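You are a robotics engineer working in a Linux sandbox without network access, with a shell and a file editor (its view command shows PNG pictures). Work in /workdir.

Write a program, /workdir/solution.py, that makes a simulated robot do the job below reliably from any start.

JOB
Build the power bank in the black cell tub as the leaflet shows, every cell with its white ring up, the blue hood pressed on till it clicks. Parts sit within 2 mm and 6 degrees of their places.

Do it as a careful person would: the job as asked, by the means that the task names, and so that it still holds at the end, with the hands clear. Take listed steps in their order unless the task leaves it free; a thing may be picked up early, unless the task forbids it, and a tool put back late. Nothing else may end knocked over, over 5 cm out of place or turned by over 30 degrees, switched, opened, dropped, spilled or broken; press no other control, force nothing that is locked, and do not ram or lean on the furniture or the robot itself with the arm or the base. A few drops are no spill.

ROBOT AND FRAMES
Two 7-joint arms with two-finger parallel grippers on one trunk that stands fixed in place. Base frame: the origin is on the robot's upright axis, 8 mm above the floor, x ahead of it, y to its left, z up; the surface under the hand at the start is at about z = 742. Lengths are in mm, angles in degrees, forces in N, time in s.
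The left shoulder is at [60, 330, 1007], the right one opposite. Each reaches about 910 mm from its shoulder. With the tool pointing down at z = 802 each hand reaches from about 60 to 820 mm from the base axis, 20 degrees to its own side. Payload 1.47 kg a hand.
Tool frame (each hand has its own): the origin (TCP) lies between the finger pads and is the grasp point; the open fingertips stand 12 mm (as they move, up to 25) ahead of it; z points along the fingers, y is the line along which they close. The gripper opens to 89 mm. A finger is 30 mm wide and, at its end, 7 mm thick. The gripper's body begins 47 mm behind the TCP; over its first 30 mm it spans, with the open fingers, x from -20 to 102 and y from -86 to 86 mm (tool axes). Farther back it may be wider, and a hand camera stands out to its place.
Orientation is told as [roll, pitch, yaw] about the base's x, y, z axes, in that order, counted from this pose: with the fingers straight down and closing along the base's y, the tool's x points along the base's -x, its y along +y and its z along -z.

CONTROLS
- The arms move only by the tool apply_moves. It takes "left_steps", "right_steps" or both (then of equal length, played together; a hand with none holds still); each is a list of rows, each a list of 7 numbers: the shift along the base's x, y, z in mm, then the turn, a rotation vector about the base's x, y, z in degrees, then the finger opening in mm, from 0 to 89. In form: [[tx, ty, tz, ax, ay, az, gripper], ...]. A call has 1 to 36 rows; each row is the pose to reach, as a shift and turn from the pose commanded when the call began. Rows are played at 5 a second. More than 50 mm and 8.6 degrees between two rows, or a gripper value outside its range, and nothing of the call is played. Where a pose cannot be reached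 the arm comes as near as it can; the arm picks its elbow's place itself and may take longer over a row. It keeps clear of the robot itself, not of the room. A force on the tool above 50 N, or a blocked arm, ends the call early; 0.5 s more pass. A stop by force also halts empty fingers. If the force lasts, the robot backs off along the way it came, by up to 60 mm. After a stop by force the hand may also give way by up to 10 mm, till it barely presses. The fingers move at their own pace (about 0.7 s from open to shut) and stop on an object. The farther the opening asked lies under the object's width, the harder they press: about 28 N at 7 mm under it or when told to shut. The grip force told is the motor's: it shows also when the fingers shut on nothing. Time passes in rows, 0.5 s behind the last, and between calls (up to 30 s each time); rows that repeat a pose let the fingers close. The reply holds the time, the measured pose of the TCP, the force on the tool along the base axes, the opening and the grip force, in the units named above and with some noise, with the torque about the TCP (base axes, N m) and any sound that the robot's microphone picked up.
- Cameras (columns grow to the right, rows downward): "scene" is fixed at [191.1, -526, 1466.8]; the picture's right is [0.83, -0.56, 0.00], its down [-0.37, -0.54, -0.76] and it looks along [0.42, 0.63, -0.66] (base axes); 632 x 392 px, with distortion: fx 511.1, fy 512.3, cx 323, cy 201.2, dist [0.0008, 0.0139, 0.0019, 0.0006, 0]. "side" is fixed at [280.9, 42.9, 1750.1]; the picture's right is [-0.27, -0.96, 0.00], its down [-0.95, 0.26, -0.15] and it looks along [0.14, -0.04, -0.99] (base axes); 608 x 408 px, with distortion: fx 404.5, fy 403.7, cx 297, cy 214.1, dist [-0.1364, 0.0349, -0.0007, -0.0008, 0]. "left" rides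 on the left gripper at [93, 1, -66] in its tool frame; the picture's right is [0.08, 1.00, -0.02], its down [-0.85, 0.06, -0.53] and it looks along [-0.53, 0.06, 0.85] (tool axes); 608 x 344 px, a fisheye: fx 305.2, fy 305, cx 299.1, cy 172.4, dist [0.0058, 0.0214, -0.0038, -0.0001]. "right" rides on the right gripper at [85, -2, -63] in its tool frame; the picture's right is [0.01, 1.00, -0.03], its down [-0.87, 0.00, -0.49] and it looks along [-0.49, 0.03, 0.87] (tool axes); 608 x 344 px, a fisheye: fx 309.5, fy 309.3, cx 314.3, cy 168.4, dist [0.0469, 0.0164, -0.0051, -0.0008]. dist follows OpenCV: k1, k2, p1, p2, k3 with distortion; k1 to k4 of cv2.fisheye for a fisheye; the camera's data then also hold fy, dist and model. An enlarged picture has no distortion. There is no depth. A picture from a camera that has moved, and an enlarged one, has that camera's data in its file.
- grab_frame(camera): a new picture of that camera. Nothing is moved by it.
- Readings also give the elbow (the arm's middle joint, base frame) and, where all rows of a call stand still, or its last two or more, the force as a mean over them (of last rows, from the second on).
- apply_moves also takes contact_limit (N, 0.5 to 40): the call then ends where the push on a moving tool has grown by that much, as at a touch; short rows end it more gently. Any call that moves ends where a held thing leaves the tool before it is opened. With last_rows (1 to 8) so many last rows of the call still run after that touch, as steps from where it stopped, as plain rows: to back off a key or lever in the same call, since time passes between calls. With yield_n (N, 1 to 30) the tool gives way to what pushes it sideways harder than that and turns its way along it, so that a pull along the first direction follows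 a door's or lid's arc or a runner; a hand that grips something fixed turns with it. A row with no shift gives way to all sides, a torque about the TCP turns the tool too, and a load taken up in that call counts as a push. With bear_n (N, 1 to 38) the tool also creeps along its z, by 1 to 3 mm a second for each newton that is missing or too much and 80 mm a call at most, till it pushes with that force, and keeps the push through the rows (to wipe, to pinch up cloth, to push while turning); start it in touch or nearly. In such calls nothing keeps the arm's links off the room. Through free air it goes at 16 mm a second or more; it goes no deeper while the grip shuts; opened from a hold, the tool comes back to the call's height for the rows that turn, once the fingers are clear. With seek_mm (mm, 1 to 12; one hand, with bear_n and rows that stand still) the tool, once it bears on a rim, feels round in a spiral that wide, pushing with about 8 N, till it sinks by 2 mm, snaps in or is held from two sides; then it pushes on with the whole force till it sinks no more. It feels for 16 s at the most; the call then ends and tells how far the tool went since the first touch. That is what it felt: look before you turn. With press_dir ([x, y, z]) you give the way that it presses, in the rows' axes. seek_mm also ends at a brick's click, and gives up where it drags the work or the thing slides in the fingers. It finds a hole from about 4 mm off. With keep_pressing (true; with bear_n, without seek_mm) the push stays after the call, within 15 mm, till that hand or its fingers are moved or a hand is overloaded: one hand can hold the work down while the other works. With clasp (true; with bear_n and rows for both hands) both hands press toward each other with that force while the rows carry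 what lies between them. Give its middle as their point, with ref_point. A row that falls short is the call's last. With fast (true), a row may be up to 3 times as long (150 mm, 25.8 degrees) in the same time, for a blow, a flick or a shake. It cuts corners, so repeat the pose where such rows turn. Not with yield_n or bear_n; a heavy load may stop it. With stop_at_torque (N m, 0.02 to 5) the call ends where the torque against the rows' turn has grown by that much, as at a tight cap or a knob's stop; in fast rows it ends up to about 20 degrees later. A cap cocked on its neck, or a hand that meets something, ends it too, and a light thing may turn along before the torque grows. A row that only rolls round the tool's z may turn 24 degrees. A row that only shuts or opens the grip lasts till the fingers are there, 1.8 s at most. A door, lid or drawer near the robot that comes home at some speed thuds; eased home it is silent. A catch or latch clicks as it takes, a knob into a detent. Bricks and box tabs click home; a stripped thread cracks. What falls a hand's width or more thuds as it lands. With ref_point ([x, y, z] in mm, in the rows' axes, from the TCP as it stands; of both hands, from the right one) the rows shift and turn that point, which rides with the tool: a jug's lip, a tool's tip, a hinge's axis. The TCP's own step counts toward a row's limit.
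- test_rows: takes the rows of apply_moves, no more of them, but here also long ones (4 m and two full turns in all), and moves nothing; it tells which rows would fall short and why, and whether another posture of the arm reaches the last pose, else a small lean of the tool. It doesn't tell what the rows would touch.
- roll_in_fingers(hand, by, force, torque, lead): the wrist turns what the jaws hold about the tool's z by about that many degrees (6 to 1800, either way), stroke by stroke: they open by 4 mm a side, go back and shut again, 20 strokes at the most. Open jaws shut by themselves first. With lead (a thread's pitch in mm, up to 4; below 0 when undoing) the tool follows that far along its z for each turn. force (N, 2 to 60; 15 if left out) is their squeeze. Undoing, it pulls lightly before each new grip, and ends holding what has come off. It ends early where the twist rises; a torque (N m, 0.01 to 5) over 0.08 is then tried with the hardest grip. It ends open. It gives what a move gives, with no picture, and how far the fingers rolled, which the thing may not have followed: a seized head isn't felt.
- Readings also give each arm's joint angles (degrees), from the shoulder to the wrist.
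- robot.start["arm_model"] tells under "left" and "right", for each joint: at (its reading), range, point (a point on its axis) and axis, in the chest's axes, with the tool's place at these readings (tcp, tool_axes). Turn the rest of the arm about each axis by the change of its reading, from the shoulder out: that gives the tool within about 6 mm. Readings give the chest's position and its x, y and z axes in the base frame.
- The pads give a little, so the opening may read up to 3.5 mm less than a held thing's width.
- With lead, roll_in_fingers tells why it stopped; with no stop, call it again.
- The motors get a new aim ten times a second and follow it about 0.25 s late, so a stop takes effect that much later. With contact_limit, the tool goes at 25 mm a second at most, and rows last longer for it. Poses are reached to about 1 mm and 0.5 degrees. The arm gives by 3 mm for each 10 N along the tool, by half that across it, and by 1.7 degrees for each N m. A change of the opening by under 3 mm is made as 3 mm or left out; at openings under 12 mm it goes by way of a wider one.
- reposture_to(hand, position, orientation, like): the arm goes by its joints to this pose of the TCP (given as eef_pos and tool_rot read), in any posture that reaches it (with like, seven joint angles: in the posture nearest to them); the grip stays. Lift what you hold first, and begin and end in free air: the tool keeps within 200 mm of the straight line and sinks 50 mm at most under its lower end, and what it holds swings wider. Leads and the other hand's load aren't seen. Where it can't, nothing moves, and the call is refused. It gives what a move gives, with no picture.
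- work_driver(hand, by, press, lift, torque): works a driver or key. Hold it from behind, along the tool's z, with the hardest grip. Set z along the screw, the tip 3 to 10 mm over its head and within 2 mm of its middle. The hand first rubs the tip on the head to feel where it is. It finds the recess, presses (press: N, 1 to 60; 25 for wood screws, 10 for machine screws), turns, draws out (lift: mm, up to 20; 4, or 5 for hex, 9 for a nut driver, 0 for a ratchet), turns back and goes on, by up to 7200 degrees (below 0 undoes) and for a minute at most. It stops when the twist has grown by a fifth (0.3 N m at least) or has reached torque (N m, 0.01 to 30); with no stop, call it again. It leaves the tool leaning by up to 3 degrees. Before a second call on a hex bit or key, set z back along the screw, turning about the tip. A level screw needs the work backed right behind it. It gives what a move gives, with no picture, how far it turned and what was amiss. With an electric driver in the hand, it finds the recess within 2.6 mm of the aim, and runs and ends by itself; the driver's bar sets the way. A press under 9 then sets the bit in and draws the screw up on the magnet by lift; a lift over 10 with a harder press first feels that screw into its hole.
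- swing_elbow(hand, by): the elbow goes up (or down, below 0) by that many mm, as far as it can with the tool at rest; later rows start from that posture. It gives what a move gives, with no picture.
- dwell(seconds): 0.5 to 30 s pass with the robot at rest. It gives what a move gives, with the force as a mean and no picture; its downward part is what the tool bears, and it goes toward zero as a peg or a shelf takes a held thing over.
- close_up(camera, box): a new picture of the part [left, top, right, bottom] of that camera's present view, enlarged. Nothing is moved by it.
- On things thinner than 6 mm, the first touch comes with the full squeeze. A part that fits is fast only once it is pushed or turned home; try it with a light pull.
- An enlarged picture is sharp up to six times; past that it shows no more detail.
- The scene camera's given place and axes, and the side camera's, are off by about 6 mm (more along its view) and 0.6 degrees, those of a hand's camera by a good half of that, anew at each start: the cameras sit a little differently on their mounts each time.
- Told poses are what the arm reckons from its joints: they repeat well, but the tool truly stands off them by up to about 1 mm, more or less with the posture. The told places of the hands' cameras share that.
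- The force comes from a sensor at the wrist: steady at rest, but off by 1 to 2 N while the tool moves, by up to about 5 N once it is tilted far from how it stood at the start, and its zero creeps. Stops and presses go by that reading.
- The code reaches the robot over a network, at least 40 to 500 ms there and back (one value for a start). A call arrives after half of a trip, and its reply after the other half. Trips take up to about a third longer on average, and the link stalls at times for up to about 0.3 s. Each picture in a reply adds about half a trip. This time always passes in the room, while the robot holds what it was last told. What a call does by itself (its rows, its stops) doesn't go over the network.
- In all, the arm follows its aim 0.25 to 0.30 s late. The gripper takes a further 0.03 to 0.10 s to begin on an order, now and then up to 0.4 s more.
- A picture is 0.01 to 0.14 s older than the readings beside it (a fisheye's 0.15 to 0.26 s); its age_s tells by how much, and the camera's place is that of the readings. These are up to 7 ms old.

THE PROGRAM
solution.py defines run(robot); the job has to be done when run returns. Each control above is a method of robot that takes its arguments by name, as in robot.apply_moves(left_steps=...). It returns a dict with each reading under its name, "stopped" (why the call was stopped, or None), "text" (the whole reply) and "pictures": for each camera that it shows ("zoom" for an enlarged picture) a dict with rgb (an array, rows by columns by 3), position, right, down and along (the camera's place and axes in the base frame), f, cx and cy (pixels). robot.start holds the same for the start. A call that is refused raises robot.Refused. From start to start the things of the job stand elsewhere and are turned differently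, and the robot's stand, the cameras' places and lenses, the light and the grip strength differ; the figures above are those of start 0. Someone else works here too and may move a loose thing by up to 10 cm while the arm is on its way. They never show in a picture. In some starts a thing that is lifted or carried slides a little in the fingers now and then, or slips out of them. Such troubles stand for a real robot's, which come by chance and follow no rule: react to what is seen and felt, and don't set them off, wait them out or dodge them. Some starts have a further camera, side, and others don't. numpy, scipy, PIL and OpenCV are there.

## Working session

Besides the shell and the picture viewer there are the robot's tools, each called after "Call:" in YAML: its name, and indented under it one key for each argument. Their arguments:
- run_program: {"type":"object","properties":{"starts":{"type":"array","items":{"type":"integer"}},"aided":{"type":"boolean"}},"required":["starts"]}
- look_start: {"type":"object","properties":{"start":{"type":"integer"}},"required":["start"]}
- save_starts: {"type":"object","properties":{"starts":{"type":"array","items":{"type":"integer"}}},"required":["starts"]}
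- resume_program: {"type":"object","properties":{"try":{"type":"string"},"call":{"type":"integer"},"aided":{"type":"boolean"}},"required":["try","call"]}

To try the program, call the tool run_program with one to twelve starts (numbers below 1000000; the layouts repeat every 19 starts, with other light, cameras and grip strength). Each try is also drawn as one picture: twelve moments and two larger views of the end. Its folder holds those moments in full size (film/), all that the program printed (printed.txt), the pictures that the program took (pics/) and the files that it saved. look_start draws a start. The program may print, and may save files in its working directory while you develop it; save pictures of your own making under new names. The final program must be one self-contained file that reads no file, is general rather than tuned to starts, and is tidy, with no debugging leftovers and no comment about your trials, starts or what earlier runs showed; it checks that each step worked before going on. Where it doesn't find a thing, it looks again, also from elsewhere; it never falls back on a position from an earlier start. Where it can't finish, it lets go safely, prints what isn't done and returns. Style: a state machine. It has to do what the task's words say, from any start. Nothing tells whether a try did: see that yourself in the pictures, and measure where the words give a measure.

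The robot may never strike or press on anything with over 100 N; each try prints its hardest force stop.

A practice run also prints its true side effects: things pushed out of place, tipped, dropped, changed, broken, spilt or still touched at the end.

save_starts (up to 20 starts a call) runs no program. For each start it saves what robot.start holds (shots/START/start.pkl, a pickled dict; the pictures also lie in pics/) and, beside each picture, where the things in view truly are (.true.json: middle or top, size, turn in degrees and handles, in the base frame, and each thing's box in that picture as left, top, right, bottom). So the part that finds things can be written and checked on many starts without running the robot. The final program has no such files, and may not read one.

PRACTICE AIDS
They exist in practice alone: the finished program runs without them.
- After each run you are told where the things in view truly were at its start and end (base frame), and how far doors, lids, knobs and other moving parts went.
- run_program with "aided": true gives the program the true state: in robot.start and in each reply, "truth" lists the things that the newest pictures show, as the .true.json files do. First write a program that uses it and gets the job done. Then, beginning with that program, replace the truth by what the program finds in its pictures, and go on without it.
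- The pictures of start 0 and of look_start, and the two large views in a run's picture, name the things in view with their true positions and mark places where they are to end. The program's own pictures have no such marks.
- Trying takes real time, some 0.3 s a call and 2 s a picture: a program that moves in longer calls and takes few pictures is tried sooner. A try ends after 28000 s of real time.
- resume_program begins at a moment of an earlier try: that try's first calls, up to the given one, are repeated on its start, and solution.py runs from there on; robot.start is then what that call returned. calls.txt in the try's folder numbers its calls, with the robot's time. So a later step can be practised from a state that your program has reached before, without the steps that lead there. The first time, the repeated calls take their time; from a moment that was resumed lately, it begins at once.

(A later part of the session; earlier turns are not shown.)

```bash
cd /workdir && sed -n 1000,1460p solution.py
```

```text
            for view, index, pixel in sightings:
                view.camera = view.tool @ camera
                gaps.append((view.project(x[6:].reshape(-1, 3)[index]) - pixel) / view.pixels_per_mm(middle))
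            return np.concatenate(gaps)

        solution = least_squares(misses, np.r_[np.zeros(6), tops.ravel()], loss="soft_l1", f_scale=0.3)
        solution = least_squares(misses, solution.x, loss="cauchy", f_scale=0.5)
        agreeing = np.linalg.norm(solution.fun[6:].reshape(-1, 2), axis=1) < 0.8
        if agreeing.sum() < max(4.6 * len(marks), 0.75 * len(sightings)):
            return False
        arm.mount = mount(solution.x)
        for mark, top in zip(marks, solution.x[6:].reshape(-1, 3)):
            mark.pose = shifted(mark.pose, top - mark.top)
        return True

    def feel_height(self, arm, mark, point):
        """Touches a point on a thing's top to settle the camera's place along the fingers; gives the correction."""
        along = heading(mark.pose[:3, 0])
        touch = min((pose(point + Z * tip_reach(0), turn(Z * (along + yaw)) @ DOWN) for yaw in range(0, 360, 90)),
                    key=lambda p: arm.strain(p) + length(turn_vector(p @ inverse(arm.tool))) / 200)
        if np.isinf(arm.strain(touch)):
            return 0.0
        arm.opening, felt = 0.0, 0.0
        arm.travel(shifted(touch, 25 * Z), self.table + 140)
        fit = fit_pose([arm.close_up(point, mark.shape.size + 15)], mark.shape, mark.pose, LEVEL)
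        if fit.score > 0.5 and not arm.line(shifted(touch, 5 * Z), stride=5, settle=2, contact_limit=5):
            if arm.line(shifted(touch, -4 * Z), stride=0.6, contact_limit=3):
                arm.pause()
                felt = float(np.clip(arm.tool[2, 3] - touch[2, 3], -2.5, 2.5))
        arm.line(shifted(touch, 50 * Z))
        arm.opening = OPEN
        arm.mount = shifted(arm.mount, -felt * Z)
        return felt

    def measure_rack(self, tops):
        """The cells' pitch gives the size of the kit, and their tops the height of the table."""
        middle, step, socketed = rack_grid(tops)
        self.scale = abs(step) / RACK_PITCH
        self.table = tops[socketed, 2].mean() - CELL_LENGTH * self.scale - RACK_FLOOR
        rack = pose([middle.real, middle.imag, self.table], turn(Z * np.angle(step, deg=True)))
        pitch, half = abs(step), 13.5 * self.scale
        self.stands["rack"] = [box([-pitch - 29, -pitch / 2 - 25, 0], [pitch + 28, pitch / 2 + 24, 5], rack)] + [
            box([x - half, y - half, 0], [x + half, y + half, 20], rack)
            for x in (-pitch, 0, pitch) for y in (-pitch / 2, pitch / 2)]
        shape = self.shape("cell")
        self.things = [Thing("cell", shape, pose(top - Z * CELL_LENGTH * self.scale)) for top in tops]

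    def note_rest(self, board, gauge, button):
        """Notes the plate, ribs and posts that these parts lie on as obstacles."""
        middle, along = (gauge.middle + button.middle) / 2, np.cross(gauge.middle - button.middle, Z)
        rest = pose([*middle[:2], self.table], turn(Z * heading(along * (along @ (middle - board.middle)))))
        spans = [([-145, -56, 0], [27, 56, 5])] + [([-68, 17 * side, 0], [-36, 25 * side, 12]) for side in (-1, 1)]
        for part, half in ((gauge, 10.5), (button, 5.5)):
            y = apply(inverse(rest), part.middle)[1]
            spans.append(([-5, y - half, 0], [5, y + half, 12]))
        self.stands["rest"] = [box(low, high, rest) for low, high in spans]

    def find_leaflet(self):
        """Notes the leaflet as an obstacle."""
        for arm in self.vantages(self.arms):
            foot = Plan(arm.look(), self.table).leaflet_foot()
            if foot is not None:
                axes = turn(Z * (heading(foot[1] - foot[0]) - 90)) @ turn(Y * LEAFLET_LEAN)
                half = LEAFLET_WIDTH - min(length(foot[1] - foot[0]), LEAFLET_WIDTH) / 2
                place = pose([*np.mean(foot, 0), self.table], axes)
                self.leaflet = [box([0, -half, -100], [250, half, LEAFLET_LENGTH], place)]
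                self.outline += list(foot)
                return

    def sightings(self, thing, view, point, radius, level, leaning=False):
        """How the thing fits the picture round the point, resting near that level on any of its faces or leaning."""
        guesses = []
        for face in leaning_faces(thing.kind) if leaning else FACES[thing.kind]:
            circle = 360 if abs(face[2, 2]) < 0.99 else 360 // thing.spin if thing.spin <= 2 else 1
            height = apply(thing.shape.resting(0, 0, level, face), thing.shape.middle)[2]
            x, y, _ = view.on_level(view.project(point), height)[0]
            group = [thing.shape.resting(x, y, level, turn(Z * yaw) @ face)
                     for yaw in range(0, circle, 10 if leaning else 5)]
            guesses += search(view, thing.shape, group, radius, 2 if leaning else 3)
        freedom = ((4, 4, 12, 15, 15, 8), FAR_REACHES) if leaning else ((4, 4, 5, 0.1, 0.1, 6),)
        fits = [fit_pose([view], thing.shape, guess, *freedom) for guess in guesses]
        return [fit for fit in fits if fit.pose is not None and not self.another_cell(thing, fit.pose)]

    def likely_places(self, thing, views, near, thorough):
        """Where the views show the clearest patches of the thing's hues; those near the given point count more."""
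        known = [other.corners for other in self.others(thing) if not thorough or other.kind == thing.kind]
        plans = [Plan(view, self.table + min(thing.shape.height / 2 + 8, 30), known, self.leaflet) for view in views]
        places = [clearest_patches(plans, hue, min(thing.shape.size * 0.8, 75), near, 5) for hue in thing.hues]
        return [point for rank in itertools.zip_longest(*places) for point in rank if point is not None]

    def spot(self, thing, arm, views, near, thorough):
        """Looks closer at the likeliest places; gives the thing's pose, or None."""
        def credible(fit):
            if fit.score < SURE_FIT[thing.kind][thorough] and evidence(fit) < 120:
                return False
            if fit.hidden > 0.45 or fit.seen < min(90, 2 * thing.shape.size) * (1 - fit.hidden):
                return False
            if sum(length((apply(fit.pose, thing.shape.middle) - place)[:2]) < 30 for place in thing.mistaken_at) > 1:
                return False
            return fit.score > 0.7 or not solid or box_gaps(thing.shape.boxes(fit.pose), solid).min() > -4

        solid = [b for other in self.others(thing) if other.shape.size > 75 for b in other.shape.boxes(other.pose)]
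        radius, fits = 9 + thing.shape.size / 4, []
        for rank, point in enumerate(self.likely_places(thing, views, near, thorough)):
            view = arm.close_up(point, thing.shape.size + 2 * radius).behind(self.blinds(thing))
            ways = [(STAND_HEIGHT.get(thing.kind, 0), False)] + [(30, False), (65, False)] * thorough
            for level, leaning in ways + [(5, True)] * (thorough and rank < 2 and thing.kind != "tub"):
                fit = best_fit(self.sightings(thing, view, point, radius, self.table + level, leaning))
                fit = or_askew([view], thing.shape, fit) if fit.score > 0.3 else fit
                fits += [fit] if credible(fit) else []
                if best_fit(fits).score > 0.72:
                    return best_fit(fits).pose
        return best_fit(fits).pose

    def find(self, arms, near=None):
        """Looks for the lost things from above, from one viewpoint after another, till all are found."""
        for count, arm in enumerate(self.vantages(arms) if self.lost else ()):
            views = [arm.look()] + [arm.close_up([x, y, self.table], 270) for x in (350, 590) for y in (-240, 0, 240)]
            for thing in self.lost:
                near = [near, *thing.lost_at][-1]
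                thing.pose = self.spot(thing, arm, views, near, count + len(thing.lost_at) >= 2)
                near = near if thing.pose is None else (near + thing.middle) / 2
            if not self.lost:
                break

    def gone(self, thing, *apart_from):
        """Tells whether the working hand's camera shows the thing's place without it."""
        view = self.working.close_up(thing.middle, thing.shape.size + 30).behind(self.blinds(thing, *apart_from))
        fit = locate(view, thing.shape, thing.pose, 4)
        return fit.score < 0.4 and fit.hidden < 0.6

    def review(self, arms):
        """Finds the lost things, then checks that the others are where they were and finds those that aren't."""
        known = [thing for thing in self.others() if thing.kind != "tub"]
        self.find(arms)
        moved = [thing for thing in known if self.gone(thing)]
        for thing in moved:
            thing.forget()
        if moved:
            self.find(arms)

    def overlook(self, thing, arms):
        """A view of the thing from right above."""
        ways = [(arm, pose([*thing.middle[:2], self.high], turn(Z * yaw) @ DOWN) @ pose([-70, 0, 0]))
                for arm in arms for yaw in range(0, 360, 30)]
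        arm, tool = min(ways, key=lambda way: way[0].strain(way[1]) + (way[0] is not self.working)
                        + length(turn_vector(way[1] @ inverse(way[0].tool))) / 400)
        self.use(arm).travel(tool, self.high)
        return arm.close_up(thing.middle, thing.shape.size + 45).behind(self.blinds(thing))

    def examine(self, thing):
        """Looks at a thing from above and from toward one end to see on which face it lies; tells if it is there."""
        def drawback(arm, tool):
            stands = [tool @ pose([out, 0, 0]) for out in outs]
            cramped = min(box_gaps(arm.boxes(stand, OPEN), self.obstacles()).min() for stand in stands) < 15
            eye = apply(stands[1], arm.mount[:3, 3])
            hidden = any(prism.pierce(apply(inverse(place), eye), apply(inverse(place), [thing.middle]), 8)[0] < 1
                         for prism, place in self.blinds(thing))
            end_on, aside = abs(tool[:3, 0] @ thing.pose[:3, 2]), length(tool[:3, 3] - over)
            return sum(map(arm.strain, stands)) + 0.3 * (arm is not self.working) + 9 * cramped + 2 * hidden \
                + (aside / 100) ** 2 - 4 * end_on

        outs = (-45, 45) if abs(thing.pose[2, 2]) > 0.7 else (-35, 70)
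        over = [*thing.middle[:2], max(self.table + 135, thing.middle[2] + 100)]
        ways = [(arm, pose(over, turn(Z * yaw) @ DOWN) @ pose([0, aside, 0]))
                for arm in self.ready for yaw in range(0, 360, 30) for aside in (0, -50, 50, -110, 110)]
        arm, tool = min(ways, key=lambda way: drawback(*way))
        views, fits = [], []
        self.use(arm).opening = OPEN
        for out in outs:
            arm.travel(tool @ pose([out, 0, 0]), over[2] if views else self.high)
            views.append(arm.close_up(thing.middle, thing.shape.size + 45).behind(self.blinds(thing)))
        level = max(thing.corners[:, 2].min(), self.table)
        for leaning in (False, True):
            for view, other in (views, views[::-1]):
                seen = self.sightings(thing, view, thing.middle, 20, level, leaning)
                seen = sorted(seen, key=evidence)[-5:] + [locate(view, thing.shape, thing.pose, 20, ASKEW)]
                for first in (fit for fit in seen if fit.score > 0.25):
                    second = locate(other, thing.shape, first.pose, 24, ASKEW if leaning else LEVEL)
                    if second.score > 0.2:
                        fits.append(from_two_sides([view, other], thing.shape, [first.pose, second.pose]))
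            if best_fit(fits).score > 0.75 and np.abs(best_fit(fits).pose[2, :3]).max() > 0.94:
                break
        fit = by_its_ends(views, thing, best_fit(fits))
        needed = max(FAIR_FIT, SURE_FIT[thing.kind][1] - 0.22)
        thing.examined = fit.score > needed and not self.another_cell(thing, fit.pose)
        if thing.examined:
            thing.pose = levelled(thing.shape, fit.pose)
        else:
            thing.mistaken_at.append(thing.middle)
        return thing.examined

    def survey(self):
        """Calibrates the hands' cameras and finds everything."""
        rings = [Thing("cell", self.shape("ring"), pose(top)) for top in self.find_rack()]
        near, ready = np.mean([ring.top for ring in rings], 0), []
        for arm in sorted(self.arms, key=lambda arm: length(arm.shoulder - near)):
            if self.calibrate(arm, rings):
                tops = np.array([ring.top for ring in rings])
                self.measure_rack(tops)
                for ring in rings:
                    ring.shape = self.shape("ring")
                racked = itertools.compress(rings, rack_grid(tops)[2])
                ring = min(racked, key=lambda ring: abs(length(ring.top - arm.shoulder) - 500))
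                self.measure_rack(tops + Z * self.feel_height(arm, ring, ring.top))
                ready.append(arm)
        if not ready:
            raise Blocked("no hand camera could be calibrated")
        self.find_leaflet()
        parts = [Thing(kind, self.shape(kind)) for kind in ("hood", "tub", "frame", "board", "button", "gauge")]
        self.things += [Thing("cell", self.shape("cell")) for _ in POCKETS[len(rings):]] + parts
        self.find(self.arms, near)
        if self.lost:
            raise Stuck("not found: " + ", ".join(thing.kind for thing in self.lost))
        frame, board, button, gauge = parts[2:]
        for arm in self.arms:
            if arm not in ready and self.calibrate(arm, parts[2:]):
                self.feel_height(arm, frame, apply(frame.pose, Z * FRAME_PLATE * self.scale))
                ready.append(arm)
        self.ready = ready
        self.note_rest(board, gauge, button)
        self.outline += [thing.middle[:2] for thing in self.things]


# ---------------------------------------------------------------- choosing hands and grips

# The leaflet's steps. seat: the part's place in the tub. entry: how far above that it starts to go in.
# release: how far above it the fingers let go. slack: how far above it the part may stop and still be in.
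# guides: the parts of the bank that it has to fit.
Step = namedtuple("Step", "kind seat entry release slack guides")
STEPS = [Step("cell", (x, y, 3.0), 27.0, 14.5, 20.0, ("tub",)) for x, y in POCKETS] + [
    Step("frame", (0, 0, 63.0), 5.0, 0, 2.2, ("tub", "cell")),
    Step("board", (0, 0, 70.0), 2.2, 0, 1.2, ("frame",)),
    Step("gauge", (*GAUGE_SEAT, 71.6), 2.7, 0, 1.4, ("board",)),
    Step("button", (*BUTTON_SEAT, 71.6), 2.7, 0.7, 1.7, ("board",)),
    Step("hood", (0, 0, 8.8), 61.2, 0, 7.0, ("frame", "board", "gauge", "button"))]

# Tries at getting a part in: its shift along the tool's x and y, and the push.
PROBES = [(0, 0, 4), (0, 0, 5), (0, 0, 10)] + [(x, y, 6) for x, y in (
    (0.8, 0), (-0.8, 0), (0, 0.8), (0, -0.8), (1.6, 0), (-1.6, 0), (1, 1), (-1, -1), (1, -1), (-1, 1))]

# Ways to hold a part, the best first. width: between the fingers. yaw: the closing line's angle to the part's y.
# point: what lies between the fingertips. aside: how far that is off their middle. past: how far they pass it.
# leans: the fingers' angles to the part's z.
Hold = namedtuple("Hold", "width yaw point leans aside past", defaults=((0,), 0, 0))
HOLDS = {
    "cell": [Hold(18.4, 0, (0, 0, 52)), Hold(18.4, 0, (0, 0, 46), (45, 60), 0, -4),
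             Hold(18.4, 0, (0, 0, 34), (90,), 0, 6), Hold(18.4, 0, (0, 0, 60), (30, 60, 90), 0, 3),
             Hold(18.4, 0, (0, 0, 19), (120, 135), 0, -4), Hold(18.4, 0, (0, 0, 6), (90, 120), 0, 3),
             Hold(18.4, 0, (0, 0, 13), (180,))],
    "frame": [Hold(64.9, 90, (0, 0, 1.5)), Hold(44.5, 0, (0, 0, 1.5)), Hold(44.5, 0, (22, 0, 2.5)),
              Hold(64.9, 90, (0, 15, 3)), Hold(44.5, 0, (23, 0, 8.2), (113,), -15),
              Hold(44.5, 0, (15, 0, 6), (180,)), Hold(64.9, 90, (0, 10, 6), (180,))],
    "board": [Hold(5.8, 0, (-7.5, 10, 5.5)), Hold(56.0, 90, (0, 12, 0.8), (100,), -6, 3),
              Hold(56.0, 90, (0, -12, 0.8), (-100,), -6, 3), Hold(56.0, 90, (0, 8, 0.8), (162,), 0, 7)],
    "gauge": [Hold(22.0, 90, (0, -3.5, 3.0)), Hold(22.0, 90, (0, 0, 3.7), (90, -90), -11.5, 4.0),
              Hold(22.0, 90, (0, 0, 3.7), (180,), -11, 2)],
    "button": [Hold(11.0, 0, (0, 0, 2.8), aside=8.5), Hold(11.0, 0, (0, 0, 2.8), aside=-8.5),
               Hold(11.0, 0, (0, 0, 4), (90,), -11.5, 4.0), Hold(11.0, 0, (0, 0, 6), (180,), -11)],
    "hood": [Hold(48.6, 0, (0, 0, 54)), Hold(69.0, 90, (0, 0, 54), (0, 30, 45, 60, -30, -45, -60), 0, 3),
             Hold(69.0, 90, (0, 0, 40), (90, -90)), Hold(48.6, 0, (0, 0, 54), (45, -45, 90, -90), 0, -6),
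             Hold(69.0, 90, (0, 0, 20), (135, -135, 180))],
}
# Let go on the table at these leans, the parts settle on the face below.
SELF_RIGHTING = {"gauge": 26.0, "button": 28.0, "frame": 70.0, "board": 65.0}
Grip = namedtuple("Grip", "arm tool width upright rank rough", defaults=(False,))
Move = namedtuple("Move", "grip start end final")


def grips(kind, scale, arms):
    for arm, (rank, hold), flip in itertools.product(arms, enumerate(HOLDS[kind]), (0, 180)):
        for lean in hold.leans:
            axes = turn(Z * hold.yaw) @ turn(Y * lean) @ turn(Z * flip) @ DOWN
            tcp = np.array(hold.point) * scale + axes @ [-hold.aside, 0, hold.past - tip_reach(hold.width * scale)]
            yield Grip(arm, pose(tcp, axes), hold.width * scale, lean == 0, rank)


@functools.cache
def spins(kind):
    return [pose(axes=turn(Z * 360 * k / SPIN[kind])) for k in range(SPIN[kind])]


def turned_like(kind, place, like):
    """A round part's pose, turned about its own axis to be nearest to the other pose."""
    if SPIN[kind] <= 2:
        return place
    return place @ pose(axes=turn(Z * heading(place[:3, :3].T @ like[:3, 0])))


def nearest_face(thing):
    """The face on which the thing would come to rest, and its axes then."""
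    ups = [(face, thing.pose[:3, :3] @ (face @ spin[:3, :3])[2])
           for face in FACES[thing.kind] for spin in spins(thing.kind)]
    face, up = max(ups, key=lambda pair: pair[1][2])
    return face, turn(swing(up, Z)) @ thing.pose[:3, :3]


def wide_opening(width):
    return min(width + 11, OPEN)


def narrow_opening(width):
    return max(width + (5 if width > 15 else 4), 12.5)


class Bank(Thing):
    """The tub with the parts that are in it so far."""

    def __init__(self, place, scale, level):
        super().__init__("tub", None, place)
        self.scale, self.level, self.parts = scale, level, []
        self.fill([])

    def fill(self, steps):
        self.parts = [("tub", (0, 0, 0))] + [(step.kind, step.seat) for step in steps]
        kinds = [kind for kind, _ in self.parts if kind not in ("gauge", "button")]
        self.hues = list(dict.fromkeys(HUES[kind][0] for kind in kinds[::-1]))
        self.spin, self.shape = 1 if steps else SPIN["tub"], self.shape_of(HUES)

    def seat(self, step):
        return self.pose @ pose(np.array(step.seat) * self.scale)

    def shape_of(self, kinds):
        return Shape([part for part in self.parts if part[0] in kinds], self.scale)

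    def blinds_for(self, kinds):
        """What hides those of its parts: the ones that were put on them."""
        order = [kind for kind, _ in self.parts]
        later = set(order[order.index(kinds[0]):]) - set(kinds)
        return self.shape_of(later).blinds(self.pose) if later else []


class Planner:
    """Finds the easiest way to bring a part to its seat, if need be by setting it down and taking it anew."""
    REGRIP = 4.0

    def __init__(self, bench):
        self.bench, self.random = bench, np.random.default_rng(0)
        self.grips = {kind: list(grips(kind, bench.scale, bench.ready)) for kind in HOLDS}

    @staticmethod
    def effort(grip, place, opening, obstacles):
        tool = place @ grip.tool
        strain = grip.arm.strain(tool) if tool[2, 2] < -0.35 and abs(tool[2, 1]) < 0.6 else np.inf
        if np.isinf(strain):
            return strain
        hand = [box(*span, tool) for span in finger_spans(grip.width)[:2]] + grip.arm.boxes(tool, opening)
        if grip.width < 25:
            hand[0] = box([-15, -opening / 2, -20], [15, opening / 2, tip_reach(grip.width)], tool)
        margins = [-0.7] * 6 + ([1, 1, 1, 1] if grip.rough else [2, 2, 5, 5]) + [8, 15, 6, 8, 15]
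        spare = (box_gaps(hand, obstacles) - margins).min()
        return np.inf if spare < 0 else strain + 2 / (1 + spare / 3) + abs(grip.arm.posture(tool)[2] - 180) / 900

    def efforts(self, thing, place, opening, obstacles, bias=lambda tool: 0.0, eased=lambda place, grip: place):
        """For each grip: the least effort over the turns that leave the part looking the same, and the part's pose."""
        results = []
        for grip in self.grips[thing.kind]:
            places = [eased(place @ spin, grip) for spin in spins(thing.kind)]
            efforts = [self.effort(grip, p, opening(grip.width), obstacles) + bias(p @ grip.tool) for p in places]
            results.append((min(efforts) + 0.15 * grip.rank, places[np.argmin(efforts)]))
        return np.array([effort for effort, _ in results]), [place for _, place in results]

    def free_spots(self, thing):
        bench = self.bench
        hull = cv2.convexHull(np.array(bench.outline, np.float32))
        grid = np.array([(x, y) for x in np.arange(240.0, 720, 15) for y in np.arange(-300.0, 300, 15)
                         if cv2.pointPolygonTest(hull, (x, y), True) > -25])
        posts = [box([x - 1, y - 1, bench.table], [x + 1, y + 1, bench.table + 60]) for x, y in grid]
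        room = box_gaps(posts, bench.obstacles(thing)[1:])
        order = np.argsort(np.abs(grid - [480, 0]).sum(1) / 8 - np.minimum(room, 90))
        return spaced(grid[order][room[order] > thing.shape.size / 2.5 + 6], 70, 6)

    def stops(self, thing):
        """Poses on free spots of the table in which the thing could be set down."""
        nearest = nearest_face(thing)[0]
        faces = [UPRIGHT] + [nearest] * (nearest is not UPRIGHT)
        faces += [face for face in FACES[thing.kind][1:2] if nearest is ON_HEAD and face is not ON_HEAD]
        return [thing.shape.resting(x, y, self.bench.table, turn(Z * yaw) @ face) for x, y in self.free_spots(thing)
                for face in faces for yaw in range(0, 360 // (SPIN[thing.kind] if face is UPRIGHT else 1), 30)]

    def plan(self, thing, seat, doubt, jams, held_by=None, by_table=False):
        """The next move, or None.

        With doubt, as after a setback, near equals of the best way get their turn.
        The tool poses in which the part has jammed are shunned.
        """
        options, obstacles = self.grips[thing.kind], self.bench.obstacles(thing)

        def chance(_):
            return doubt * self.random.random()

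        def at_the_seat(tool):
            from_behind = 0.6 * (1 + tool[:3, 0] @ seat[:3, 1]) if thing.kind == "cell" else 0
            return chance(tool) + from_behind + 1.5 * sum(length(turn_vector(tool @ inverse(jam))) < 15 for jam in jams)

        def eased(place, grip):
            lean = swing((place @ grip.tool)[:3, 2], -Z)
            if thing.kind not in SELF_RIGHTING or length(lean) < 70 or place[2, 2] < -0.3:
                return place
            axes = turn(unit(lean) * SELF_RIGHTING[thing.kind]) @ place[:3, :3]
            return thing.shape.resting(*apply(place, thing.shape.middle)[:2], self.bench.table, axes)

        taking, starts = self.efforts(thing, thing.pose, wide_opening, obstacles, chance)
        taking += [0.3 * (grip.arm is not self.bench.working) for grip in options]
        if held_by:
            taking = np.array([0 if grip is held_by else np.inf for grip in options])
        seating, ends = self.efforts(thing, seat, narrow_opening, obstacles, at_the_seat)
        seating += [0 if grip.upright else np.inf for grip in options]
        direct = taking + seating + (np.inf if by_table else 0)
        stops = self.stops(thing) if direct.min() > 2 * self.REGRIP else []
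        if stops:
            setting, places = zip(*(self.efforts(thing, stop, narrow_opening, obstacles, eased=eased)
                                    for stop in stops))
            retaking = np.array([self.efforts(thing, stop, wide_opening, obstacles)[0] for stop in stops])
            onward = seating
            for _ in range(3):
                by_stop = np.array(setting) + (retaking + onward).min(1, keepdims=True) + self.REGRIP
                onward = np.minimum(seating, by_stop.min(0))
            stop, best = np.unravel_index((taking + by_stop).argmin(), by_stop.shape)
            if taking[best] + by_stop[stop, best] < direct.min():
                return Move(options[best], starts[best], places[stop][best], False)
        best = direct.argmin()
        return Move(options[best], starts[best], ends[best], True) if np.isfinite(direct[best]) else None

    def pinches(self, thing):
        """Rough grips from above on any stretch of the thing; skew, tapering, shallow or lopsided ones rank last."""
        points = apply(thing.pose, thing.shape.filling()) - thing.middle
        depths = (15, 10, 6) if SPIN[thing.kind] <= 2 else thing.shape.half[0] + np.array([7, 4.5, 3.2])
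        for yaw, lean in itertools.product(range(0, 360, 15), (0, -7, 7, -20, 20)):
            axes = turn(Z * yaw) @ turn(Y * lean) @ DOWN
            local = points @ axes
            asides = np.linspace(local[:, 0].min() - 10, local[:, 0].max() + 10, 9)
            for aside, depth in itertools.product(asides, depths):
                tips = local[np.abs(local[:, 0] - aside) < 15, 2].min() + depth
                between, around = (local[(np.abs(local[:, 0] - aside) < 15 + more) & (local[:, 2] < tips + more)]
                                   for more in (0, 4))
                low, high = between[:, 1].min(), between[:, 1].max()
                if 4 < high - low < 72:
                    one, other = (between[np.abs(between[:, 1] - y) < 1.2][:, ::2] for y in (low, high))
                    offset = np.maximum(one.min(0) - other.max(0), other.min(0) - one.max(0)).clip(0)
                    skew = length(offset) / (high - low)
                    taper = np.ptp(around[:, 1]) - (high - low)
                    rank = 40 * skew + 6 * taper + 60 / depth + abs(aside) / 3 + abs(lean) / 10
                    tcp = thing.middle + axes @ [aside, (low + high) / 2, tips - tip_reach(high - low)]
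                    for arm in self.bench.ready:
                        yield Grip(arm, inverse(thing.pose) @ pose(tcp, axes), high - low, False, rank, True)

    def clearing(self, thing, doubt):
        """A move that takes the thing out of an awkward place and lays it on a free spot, or None."""
        obstacles, ways = self.bench.obstacles(thing), []
        for grip in sorted(self.pinches(thing), key=lambda grip: grip.rank):
            effort = self.effort(grip, thing.pose, wide_opening(grip.width), obstacles) if len(ways) < 30 else np.inf
            if np.isfinite(effort):
                ways.append((effort + 0.15 * grip.rank + doubt * self.random.random(), grip))
        axes = nearest_face(thing)[1], thing.pose[:3, :3]
        ends = [(2 * index, thing.shape.resting(x, y, self.bench.table, turn(Z * yaw) @ axes[index]))
                for x, y in self.free_spots(thing)[:3] for index in (0, 1) for yaw in (0, 90, -90)]
        moves = [(effort + extra + self.effort(grip, end, narrow_opening(grip.width), obstacles),
                  Move(grip, thing.pose, end, False)) for effort, grip in ways for extra, end in ends]
        return min([(1e6, None), *moves], key=lambda move: move[0])[1]
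```

```bash
cd /workdir && sed -n 1460,1890p solution.py
```

```text
# ---------------------------------------------------------------- the state machine

State = enum.Enum("State", "SURVEY PLAN EXAMINE APPROACH GRASP ALIGN INSERT ADJUST SET_DOWN CHECK PRESS "
                           "AUDIT SEARCH RECOVER FINISH GIVE_UP DONE")


class Builder:
    def __init__(self, robot):
        self.bench = Bench(robot)
        self.done, self.views, self.stops, self.jams, self.reason = [], [], [], [], ""
        self.setbacks = self.tries = self.regrips = self.relapses = 0
        self.step = self.planner = self.bank = self.part = self.move = self.hold = self.goal = None

    @property
    def remaining(self):
        return [step for step in STEPS if step not in self.done]

    @property
    def arm(self):
        return self.bench.working

    @property
    def free_to_look(self):
        return [self.arm] if self.arm.holding else self.bench.ready

    def run(self):
        state = State.SURVEY
        while state is not State.DONE:
            try:
                state = getattr(self, state.name.lower())()
            except Slipped:
                self.part.pose = self.arm.tool @ self.hold
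                self.part.forget()
                state = self.setback(f"the {self.part.kind} slipped out of the fingers", State.RECOVER)
            except Stuck as trouble:
                state, self.reason = State.GIVE_UP, str(trouble)
            except Exception as trouble:  # a blocked move, a refused call or a picture that can't be made out
                state = self.setback(str(trouble), State.RECOVER)

    def setback(self, reason, state, weight=1):
        print("Setback:", reason)
        self.setbacks, self.reason = self.setbacks + weight, reason
        return state if self.setbacks < 14 else State.GIVE_UP

    def fumble(self, reason):
        self.part.examined, self.part.fumbles = False, self.part.fumbles + 1
        return self.setback(reason, State.RECOVER)

    def lose(self, thing):
        thing.forget()
        return self.setback(f"the {thing.kind} isn't where it was", State.AUDIT)

    # ------------------------------------------------------------ looking

    def clear_above(self, tool, margin=8):
        """The tool pose, raised till the hand and its load keep that far from everything."""
        arm = self.arm
        obstacles = self.bench.obstacles()
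        for _ in range(36):
            load = self.part.shape.boxes(tool @ self.hold) if arm.holding else []
            if box_gaps(arm.boxes(tool, arm.opening) + load, obstacles).min() > margin:
                break
            tool = shifted(tool, 4 * Z)
        return tool

    def lowered(self, way):
        """The way brought down to a little above what lies beneath it, as parts are best carried."""
        heights = [self.clear_above(at_height(p, self.bench.table + 45), 25)[2, 3] for p in way]
        return [at_height(p, min(z, p[2, 3])) for p, z in zip(way, ndimage.maximum_filter1d(heights, 3))]

    def go(self, target):
        """Takes the hand to the target: straight if that is near, else over the things on the way."""
        arm = self.arm
        if length((target - arm.aim)[:2, 3]) < 75 and length(turn_vector(target @ inverse(arm.aim))) < 15:
            height = max(target[2, 3], arm.aim[2, 3])
            arm.line(at_height(arm.aim, height), at_height(target, height), target, stride=25, settle=3)
        elif arm.holding:
            hanging = max(p[2, 3] - apply(p @ self.hold, self.part.shape.corners)[:, 2].min()
                          for p in between(arm.aim, target, 1000))
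            arm.travel(target, self.bench.table + 100 + max(hanging, 35), lowered=self.lowered)
        else:
            arm.travel(target, self.bench.table + 135)

    def measure(self, shape, place, tool, blinds, order=(1, 0), field=0):
        """Looks at a shape from two places near the tool pose, which moves with it."""
        relative, self.views, places = inverse(place) @ tool, [], []
        aside = np.clip(self.arm.mount[0, 3] - 10 - apply(inverse(relative), shape.corners)[:, 0].max(), 25, 55)
        for far in order:
            self.go(self.clear_above(self.arm.within_reach(place @ relative @ pose([-aside * far, 0, -14 - 46 * far]))))
            self.views.append(self.arm.close_up(apply(place, shape.middle), max(shape.size + 24, field)))
            fit = locate(self.views[-1].behind(blinds), shape, place, 12)
            if fit.score < 0.3 or fit.seen < 25:
                return NO_FIT
            place = fit.pose
            places.append(place)
        return from_two_sides([view.behind(blinds) for view in self.views], shape, places)

    def stray(self):
        """How far the last views show the part off its seat, going by the parts right beneath it."""
        part, bank, guides = self.part, self.bank, self.step.guides
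        near, far = (view.behind(part.shape.blinds(part.pose) + bank.blinds_for(guides)) for view in self.views)
        base = locate(far, bank.shape_of(guides), bank.pose, 7)
        if base.score > FAIR_FIT:
            base = fit_pose([near, far], bank.shape_of(guides), base.pose, LEVEL, (1.0, 0.5))
        if base.score < GOOD_FIT:
            return 0.0
        return length(part.middle - apply(base.pose @ inverse(bank.pose) @ bank.seat(self.step), part.shape.middle))

    def measure_hold(self):
        """Updates how the part sits in the fingers, between which it may have slid or turned."""
        arm, shape = self.arm, self.part.shape
        arm.load = []
        view = arm.close_up(apply(arm.tool @ self.hold, shape.middle), shape.size + 20)
        place, axes = view.tool @ self.hold, view.tool[:3, :3]
        fit = fit_pose([view], shape, place, (0.4, 0.5, 0.3, 0.5, 1.0, 1.0), axes=axes)
        starts = [view.tool @ pose([x, 0, z], turn(Y * a)) @ self.hold
                  for x, z in ((0, 0), (3, 3), (-3, -3)) for a in (0, -8, 8)]
        slid = best_fit(fit_pose([view], shape, place, (3, 0.5, 3, 0.5, 10, 1.0), (4.0, 2.0, 1.0, 0.5), axes, start)
                        for start in starts)
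        fit = slid if slid.score > fit.score + 0.15 else fit
        if fit.score > FAIR_FIT:
            self.hold = inverse(view.tool) @ fit.pose
        arm.load = shape.blinds(self.hold)

    def count_cells(self, view):
        """Brings the list of done steps in line with the rings that the view shows in the tub; tells if it changed."""
        bench, before = self.bench, self.done
        for step in STEPS[:len(POCKETS)] if len(self.done) <= len(POCKETS) else ():
            top = self.bank.seat(step) @ pose(Z * CELL_LENGTH * bench.scale)
            fit = fit_pose([view], bench.shape("ring"), top, FLAT)
            missing = [thing for thing in bench.lost if thing.kind == "cell"]
            if fit.hidden < 0.4 and fit.score < 0.35 and step in self.done:
                self.take_back(step)
            elif fit.hidden < 0.4 and fit.score > 0.85 and step not in self.done and missing:
                self.count_in(step, missing[0])
        return self.done != before

    # ------------------------------------------------------------ keeping track

    def count_in(self, step, part):
        self.bench.things.remove(part)
        self.done = [other for other in STEPS if other in (*self.done, step)]
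        self.bank.fill(self.done)

    def take_back(self, step):
        self.bench.things.append(self.seated(step))
        self.bench.things[-1].forget()
        self.done = [other for other in self.done if other != step]
        self.bank.fill(self.done)
        self.relapses += 1
        if self.relapses > 12:
            raise Stuck("the parts don't stay in the bank")

    def seated(self, step):
        return Thing(step.kind, self.bench.shape(step.kind), self.bank.seat(step))

    def tick_off(self):
        self.count_in(self.step, self.part)
        self.setbacks, self.regrips, self.jams = 0, 0, []
        return State.PLAN

    # ------------------------------------------------------------ handling

    def next_move(self, part, by_table=False):
        if part.held and self.move.grip.rough:
            return self.move
        if not part.held and abs(part.pose[2, 2]) < 0.9:
            part.pose = turned_like(part.kind, part.pose, pose(axes=ON_RIGHT))
        seat = shifted(self.bank.seat(self.step), Z * self.step.release)
        held_by = self.move.grip if part.held else None
        return self.planner.plan(part, seat, 0.5 * self.setbacks, self.jams, held_by, by_table)

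    def let_go(self):
        arm, part = self.arm, self.part
        if arm.force[2] > 2:
            arm.back_off(0.3 * arm.force[2] - 0.3)
        part.pose, part.held = arm.tool @ self.hold, False
        arm.holding, arm.load = False, []
        arm.grip(narrow_opening(max(self.move.grip.width, arm.width)))
        arm.line(self.clear_above(shifted(arm.aim, 8 * Z)), stride=8)

    # ------------------------------------------------------------ the states

    def survey(self):
        bench = self.bench
        bench.survey()
        tub = next(thing for thing in bench.things if thing.kind == "tub")
        front = min((tub.pose @ spin for spin in spins("tub")), key=lambda p: p[0, 1])
        self.bank = bench.things[bench.things.index(tub)] = Bank(front, bench.scale, bench.table)
        self.planner = Planner(bench)
        return State.PLAN

    def plan(self):
        """Chooses the part for the next step, the hand and the grip."""
        if not self.remaining:
            return State.FINISH
        if self.arm.holding:
            due = self.part.kind == self.remaining[0].kind
            self.step = self.remaining[0] if due else self.step
            put_back = self.move._replace(end=self.move.start, final=False)
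            self.move = self.next_move(self.part, self.tries > 1 or not due) or put_back
            return State.ALIGN if self.move.final else State.SET_DOWN
        self.step = self.remaining[0]
        alike = sorted((thing for thing in self.bench.others() if thing.kind == self.step.kind),
                       key=lambda thing: length((thing.middle - self.bank.middle)[:2]))
        if not alike:
            for thing in self.bench.lost:
                thing.mistaken_at.clear()
            return self.setback(f"the {self.step.kind} wasn't found", State.AUDIT, weight=7)
        in_the_way = length((alike[0].middle - self.bank.middle)[:2]) < 50
        ways = (True, False) if alike[0].fumbles % 3 == 2 else (False, True)
        for rough, self.part in itertools.product(ways, alike[:1] if in_the_way else alike):
            if not self.part.examined:
                return State.EXAMINE
            move = self.planner.clearing(self.part, 0.3 * self.setbacks) if rough else self.next_move(self.part)
            if move:
                self.move, self.part.pose, self.tries = move, move.start, 0
                self.bench.use(move.grip.arm)
                return State.APPROACH
        self.part.examined = False
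        return self.setback(f"no hand can get at the {self.step.kind}", State.AUDIT, weight=4)

    def examine(self):
        return State.PLAN if self.bench.examine(self.part) else self.lose(self.part)

    def approach(self):
        part, grip = self.part, self.move.grip
        self.arm.opening = wide_opening(grip.width)
        fit = self.measure(part.shape, part.pose, part.pose @ grip.tool, self.bench.blinds(part))
        fit = by_its_ends(self.views, part, fit)
        if fit.score < FAIR_FIT or length(apply(fit.pose, part.shape.middle) - part.middle) > 16:
            part.mistaken_at.append(part.middle)
            return self.lose(part)
        planned = part.pose
        part.pose = levelled(part.shape, turned_like(part.kind, fit.pose, planned))
        over_table = part.corners[:, 2].min() - self.bench.table
        part.pose = shifted(part.pose, -Z * over_table / 2 * (abs(over_table) < 2.5))
        if length(turn_vector(part.pose @ inverse(planned))) > 20:
            return self.setback(f"the {part.kind} lies another way round", State.PLAN)
        return State.GRASP

    def grasp(self):
        arm, part, grip = self.arm, self.part, self.move.grip
        tool = part.pose @ grip.tool
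        self.go(self.clear_above(shifted(tool, 12 * Z), 3))
        if arm.line(shifted(tool, 4 * Z), shifted(tool, 2 * Z), tool, stride=4, settle=1, contact_limit=4) \
                and arm.tool[2, 3] - tool[2, 3] > (3.5 if part.shape.height > 50 else 1.5):
            return self.fumble(f"the fingers met something on their way to the {part.kind}")
        self.hold = inverse(arm.tool) @ part.pose
        self.hold[1, 3] = inverse(grip.tool)[1, 3]
        least, most = (1.5, OPEN) if grip.rough else (grip.width - 4, grip.width + 2.5)
        arm.grip(least - 4)
        if not least < arm.width < most:
            return self.fumble(f"the fingers didn't get the {part.kind}")
        part.fumbles = 0
        arm.holding, arm.load, part.held = least - 0.5, part.shape.blinds(self.hold), True
        arm.line(shifted(tool, 25 * Z), stride=8)
        return State.ALIGN if self.move.final else State.SET_DOWN

    def align(self):
        bank, step = self.bank, self.step
        planned = inverse(self.move.end) @ bank.seat(step)
        spin = min(spins(step.kind), key=lambda spin: length(turn_vector(planned @ spin)))
        tool = shifted(bank.seat(step) @ spin @ inverse(self.hold), Z * step.entry * self.bench.scale)
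        guide = bank.shape_of(step.guides)
        fit = self.measure(guide, bank.pose, tool, self.bench.blinds(bank) + bank.blinds_for(step.guides))
        if fit.score < FAIR_FIT:
            return self.lose(bank)
        place = levelled(guide, fit.pose, within=30)
        sight = apply(place, guide.middle) - self.views[-1].eye
        bank.pose = shifted(place, sight / sight[2] * (bank.level - place[2, 3]) * (1 - 0.85 * fit.score ** 2))
        bank.level = bank.pose[2, 3]
        if self.count_cells(self.views[0].behind(self.bench.blinds(bank))):
            return self.setback("the tub holds other cells than it should", State.PLAN)
        self.measure_hold()
        self.goal, self.stops, self.arm.heard = bank.seat(step) @ spin, [], ""
        return State.INSERT

    def insert(self):
        """Lowers the part into its seat, and lets go if it has gone deep enough."""
        arm, step = self.arm, self.step
        x, y, push = PROBES[len(self.stops)]
        seated, entry = self.goal @ inverse(self.hold) @ pose([x, y, 0]), step.entry * self.bench.scale
        clear, floor = [entry, *self.stops][-1] + 2.5, step.release or -1.2
        arm.line(at_height(seated, arm.aim[2, 3]), stride=5)
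        for height, stride in [(clear, 4), (max(clear - 7, floor), 0.8)] + [(floor, 2)] * bool(clear - 7 > floor):
            if arm.line(shifted(seated, Z * height), stride=stride, settle=2, contact_limit=push):
                break
        self.stops.append(arm.tool[2, 3] - seated[2, 3])
        if self.stops[-1] < np.clip(max(self.stops) - 0.6 * entry, step.slack, step.slack + 1):
            self.let_go()
            return State.CHECK
        if len(self.stops) < len(PROBES):
            return State.ADJUST
        arm.back_off(entry + 16 - min(self.stops[-1], entry))
        self.tries, self.jams = self.tries + 1, self.jams + [seated]
        return self.setback(f"the {step.kind} didn't go in", State.AUDIT)

    def adjust(self):
        """Lifts the stopped part a little and sights its seat again, at the height at which the rim was felt."""
        arm, bank, step = self.arm, self.bank, self.step
        arm.back_off(3.5 + 0.3 * max(arm.force[2], 0))
        felt = max(self.stops) - step.entry * self.bench.scale
        guide, guess = bank.shape_of(step.guides), shifted(bank.pose, Z * felt * (abs(felt) < 2.5))
        view = arm.close_up(apply(guess, guide.middle), guide.size + 20)
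        fit = fit_pose([view.behind(self.bench.blinds(bank) + bank.blinds_for(step.guides))], guide, guess, FLAT)
        if fit.score > GOOD_FIT and fit.seen > 50:
            place = at_height(fit.pose, bank.pose[2, 3])
            self.goal, bank.pose = place @ inverse(bank.pose) @ self.goal, place
        if len(self.stops) % 3 == 0:
            self.measure_hold()
        return State.INSERT

    def set_down(self):
        arm = self.arm
        self.go(shifted(self.move.end @ inverse(self.hold), 20 * Z))
        self.measure_hold()
        tool = self.move.end @ inverse(self.hold)
        if not arm.line(shifted(tool, 4 * Z), stride=4, settle=2, contact_limit=5):
            arm.line(shifted(tool, -3 * Z), stride=0.8, contact_limit=3)
        self.let_go()
        self.part.examined = False
        self.regrips += 1
        if self.regrips > 10:
            raise Stuck(f"the {self.part.kind} can't be turned upright")
        return State.PLAN

    def check(self):
        part = self.part
        fit = self.measure(part.shape, self.goal, self.goal @ inverse(self.hold), self.bench.blinds(part), (0, 1), 85)
        fit = by_its_ends(self.views, part, fit)
        if fit.score < FAIR_FIT:
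            return self.lose(part)
        part.pose = turned_like(part.kind, fit.pose, self.goal)
        off = part.middle - apply(self.goal, part.shape.middle)
        if length(off[:2]) < 7 and length(turn_vector(part.pose @ inverse(self.goal))) < 6:
            if part.kind == "hood" or part.kind == "cell" and off[2] > 2:
                return State.PRESS
            if part.kind == "cell" or off[2] < 3 and self.stray() < self.step.slack:
                return self.tick_off()
        part.examined = False
        return self.setback(f"the {part.kind} doesn't sit in its place", State.PLAN)

    def press(self):
        """Pushes on the part's top with shut fingers, giving way sideways, till it clicks or goes no deeper."""
        arm, part = self.arm, self.part
        ways = [self.bank.pose[:3, :3] @ turn(Z * yaw) @ DOWN for yaw in (90, -90)]
        tool = min((pose(part.top + Z * tip_reach(0), axes) for axes in ways), key=arm.strain)
        arm.opening = 0.0
        self.go(shifted(tool, 20 * Z))
        free = arm.force
        arm.line(shifted(tool, -3 * Z), stride=2, contact_limit=4)
        for _ in range(24):
            push = arm.force - free
            if push[2] > (15 if "snap" in arm.heard else 41):
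                break
            arm.aim = arm.tool
            arm.play([shifted(arm.aim, [0.12 * push[0], 0.12 * push[1], -2.0 if push[2] < 34 else -1.0])] * 2)
        proud = arm.tool[2, 3] - tip_reach(0) - self.goal[2, 3] - part.shape.height
        arm.back_off(45)
        if proud < (2.0 if part.kind == "cell" or "snap" in arm.heard else -0.3):
            return self.tick_off()
        self.tries += 1
        return self.setback(f"the {part.kind} didn't go home", State.CHECK if self.tries < 2 else State.PLAN)

    def audit(self):
        """Looks at the bank from above, and takes back the steps whose parts have been knocked off it."""
        bench, bank = self.bench, self.bank
        if bank.pose is None:
            bench.find(self.free_to_look)
        if bank.pose is None:
            raise Stuck("the tub wasn't found")
        view = bench.overlook(bank, self.free_to_look)
        guess = levelled(bank.shape, at_height(bank.pose, bank.level), within=30)
        kinds = ("tub", "cell", "frame", "board")
        fit = best_fit(locate(view, bank.shape_of(kinds[:count]), guess, 20, FLAT) for count in (1, 2, 3, 4))
        if fit.score < FAIR_FIT:
            return self.lose(bank)
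        bank.pose = fit.pose
        for step in self.done[:len(POCKETS) - 1:-1]:
            if bench.gone(self.seated(step), bank):
                self.take_back(step)
            elif step.kind == "board":
                break
        self.count_cells(view)
        return State.SEARCH

    def search(self):
        self.bench.review(self.free_to_look)
        return State.PLAN

    def recover(self):
        """Takes the push off the hand, opens it if it is empty, and lifts it clear."""
        arm = self.arm
        if arm:
            if length(arm.force) > 8:
                arm.back_off(0.3 * length(arm.force))
            if self.move and not arm.holding:
                arm.grip(wide_opening(self.move.grip.width))
            arm.back_off(max(10, self.bench.table + 160 - arm.aim[2, 3]))
        if not self.bank:
            return State.SURVEY
        return State.AUDIT if self.bench.lost else State.PLAN

    def finish(self):
        self.bench.park(self.arm)
        print("The power bank is built.")
        return State.DONE

    def give_up(self):
            if self.part and self.part.held:
                self.move = self.move._replace(end=self.move.start)
                self.set_down()
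            if self.arm:
                self.bench.park(self.arm)
        print("Not done:", ", ".join(step.kind for step in self.remaining), "-", self.reason)
        return State.DONE


def run(robot):
    Builder(robot).run()
```

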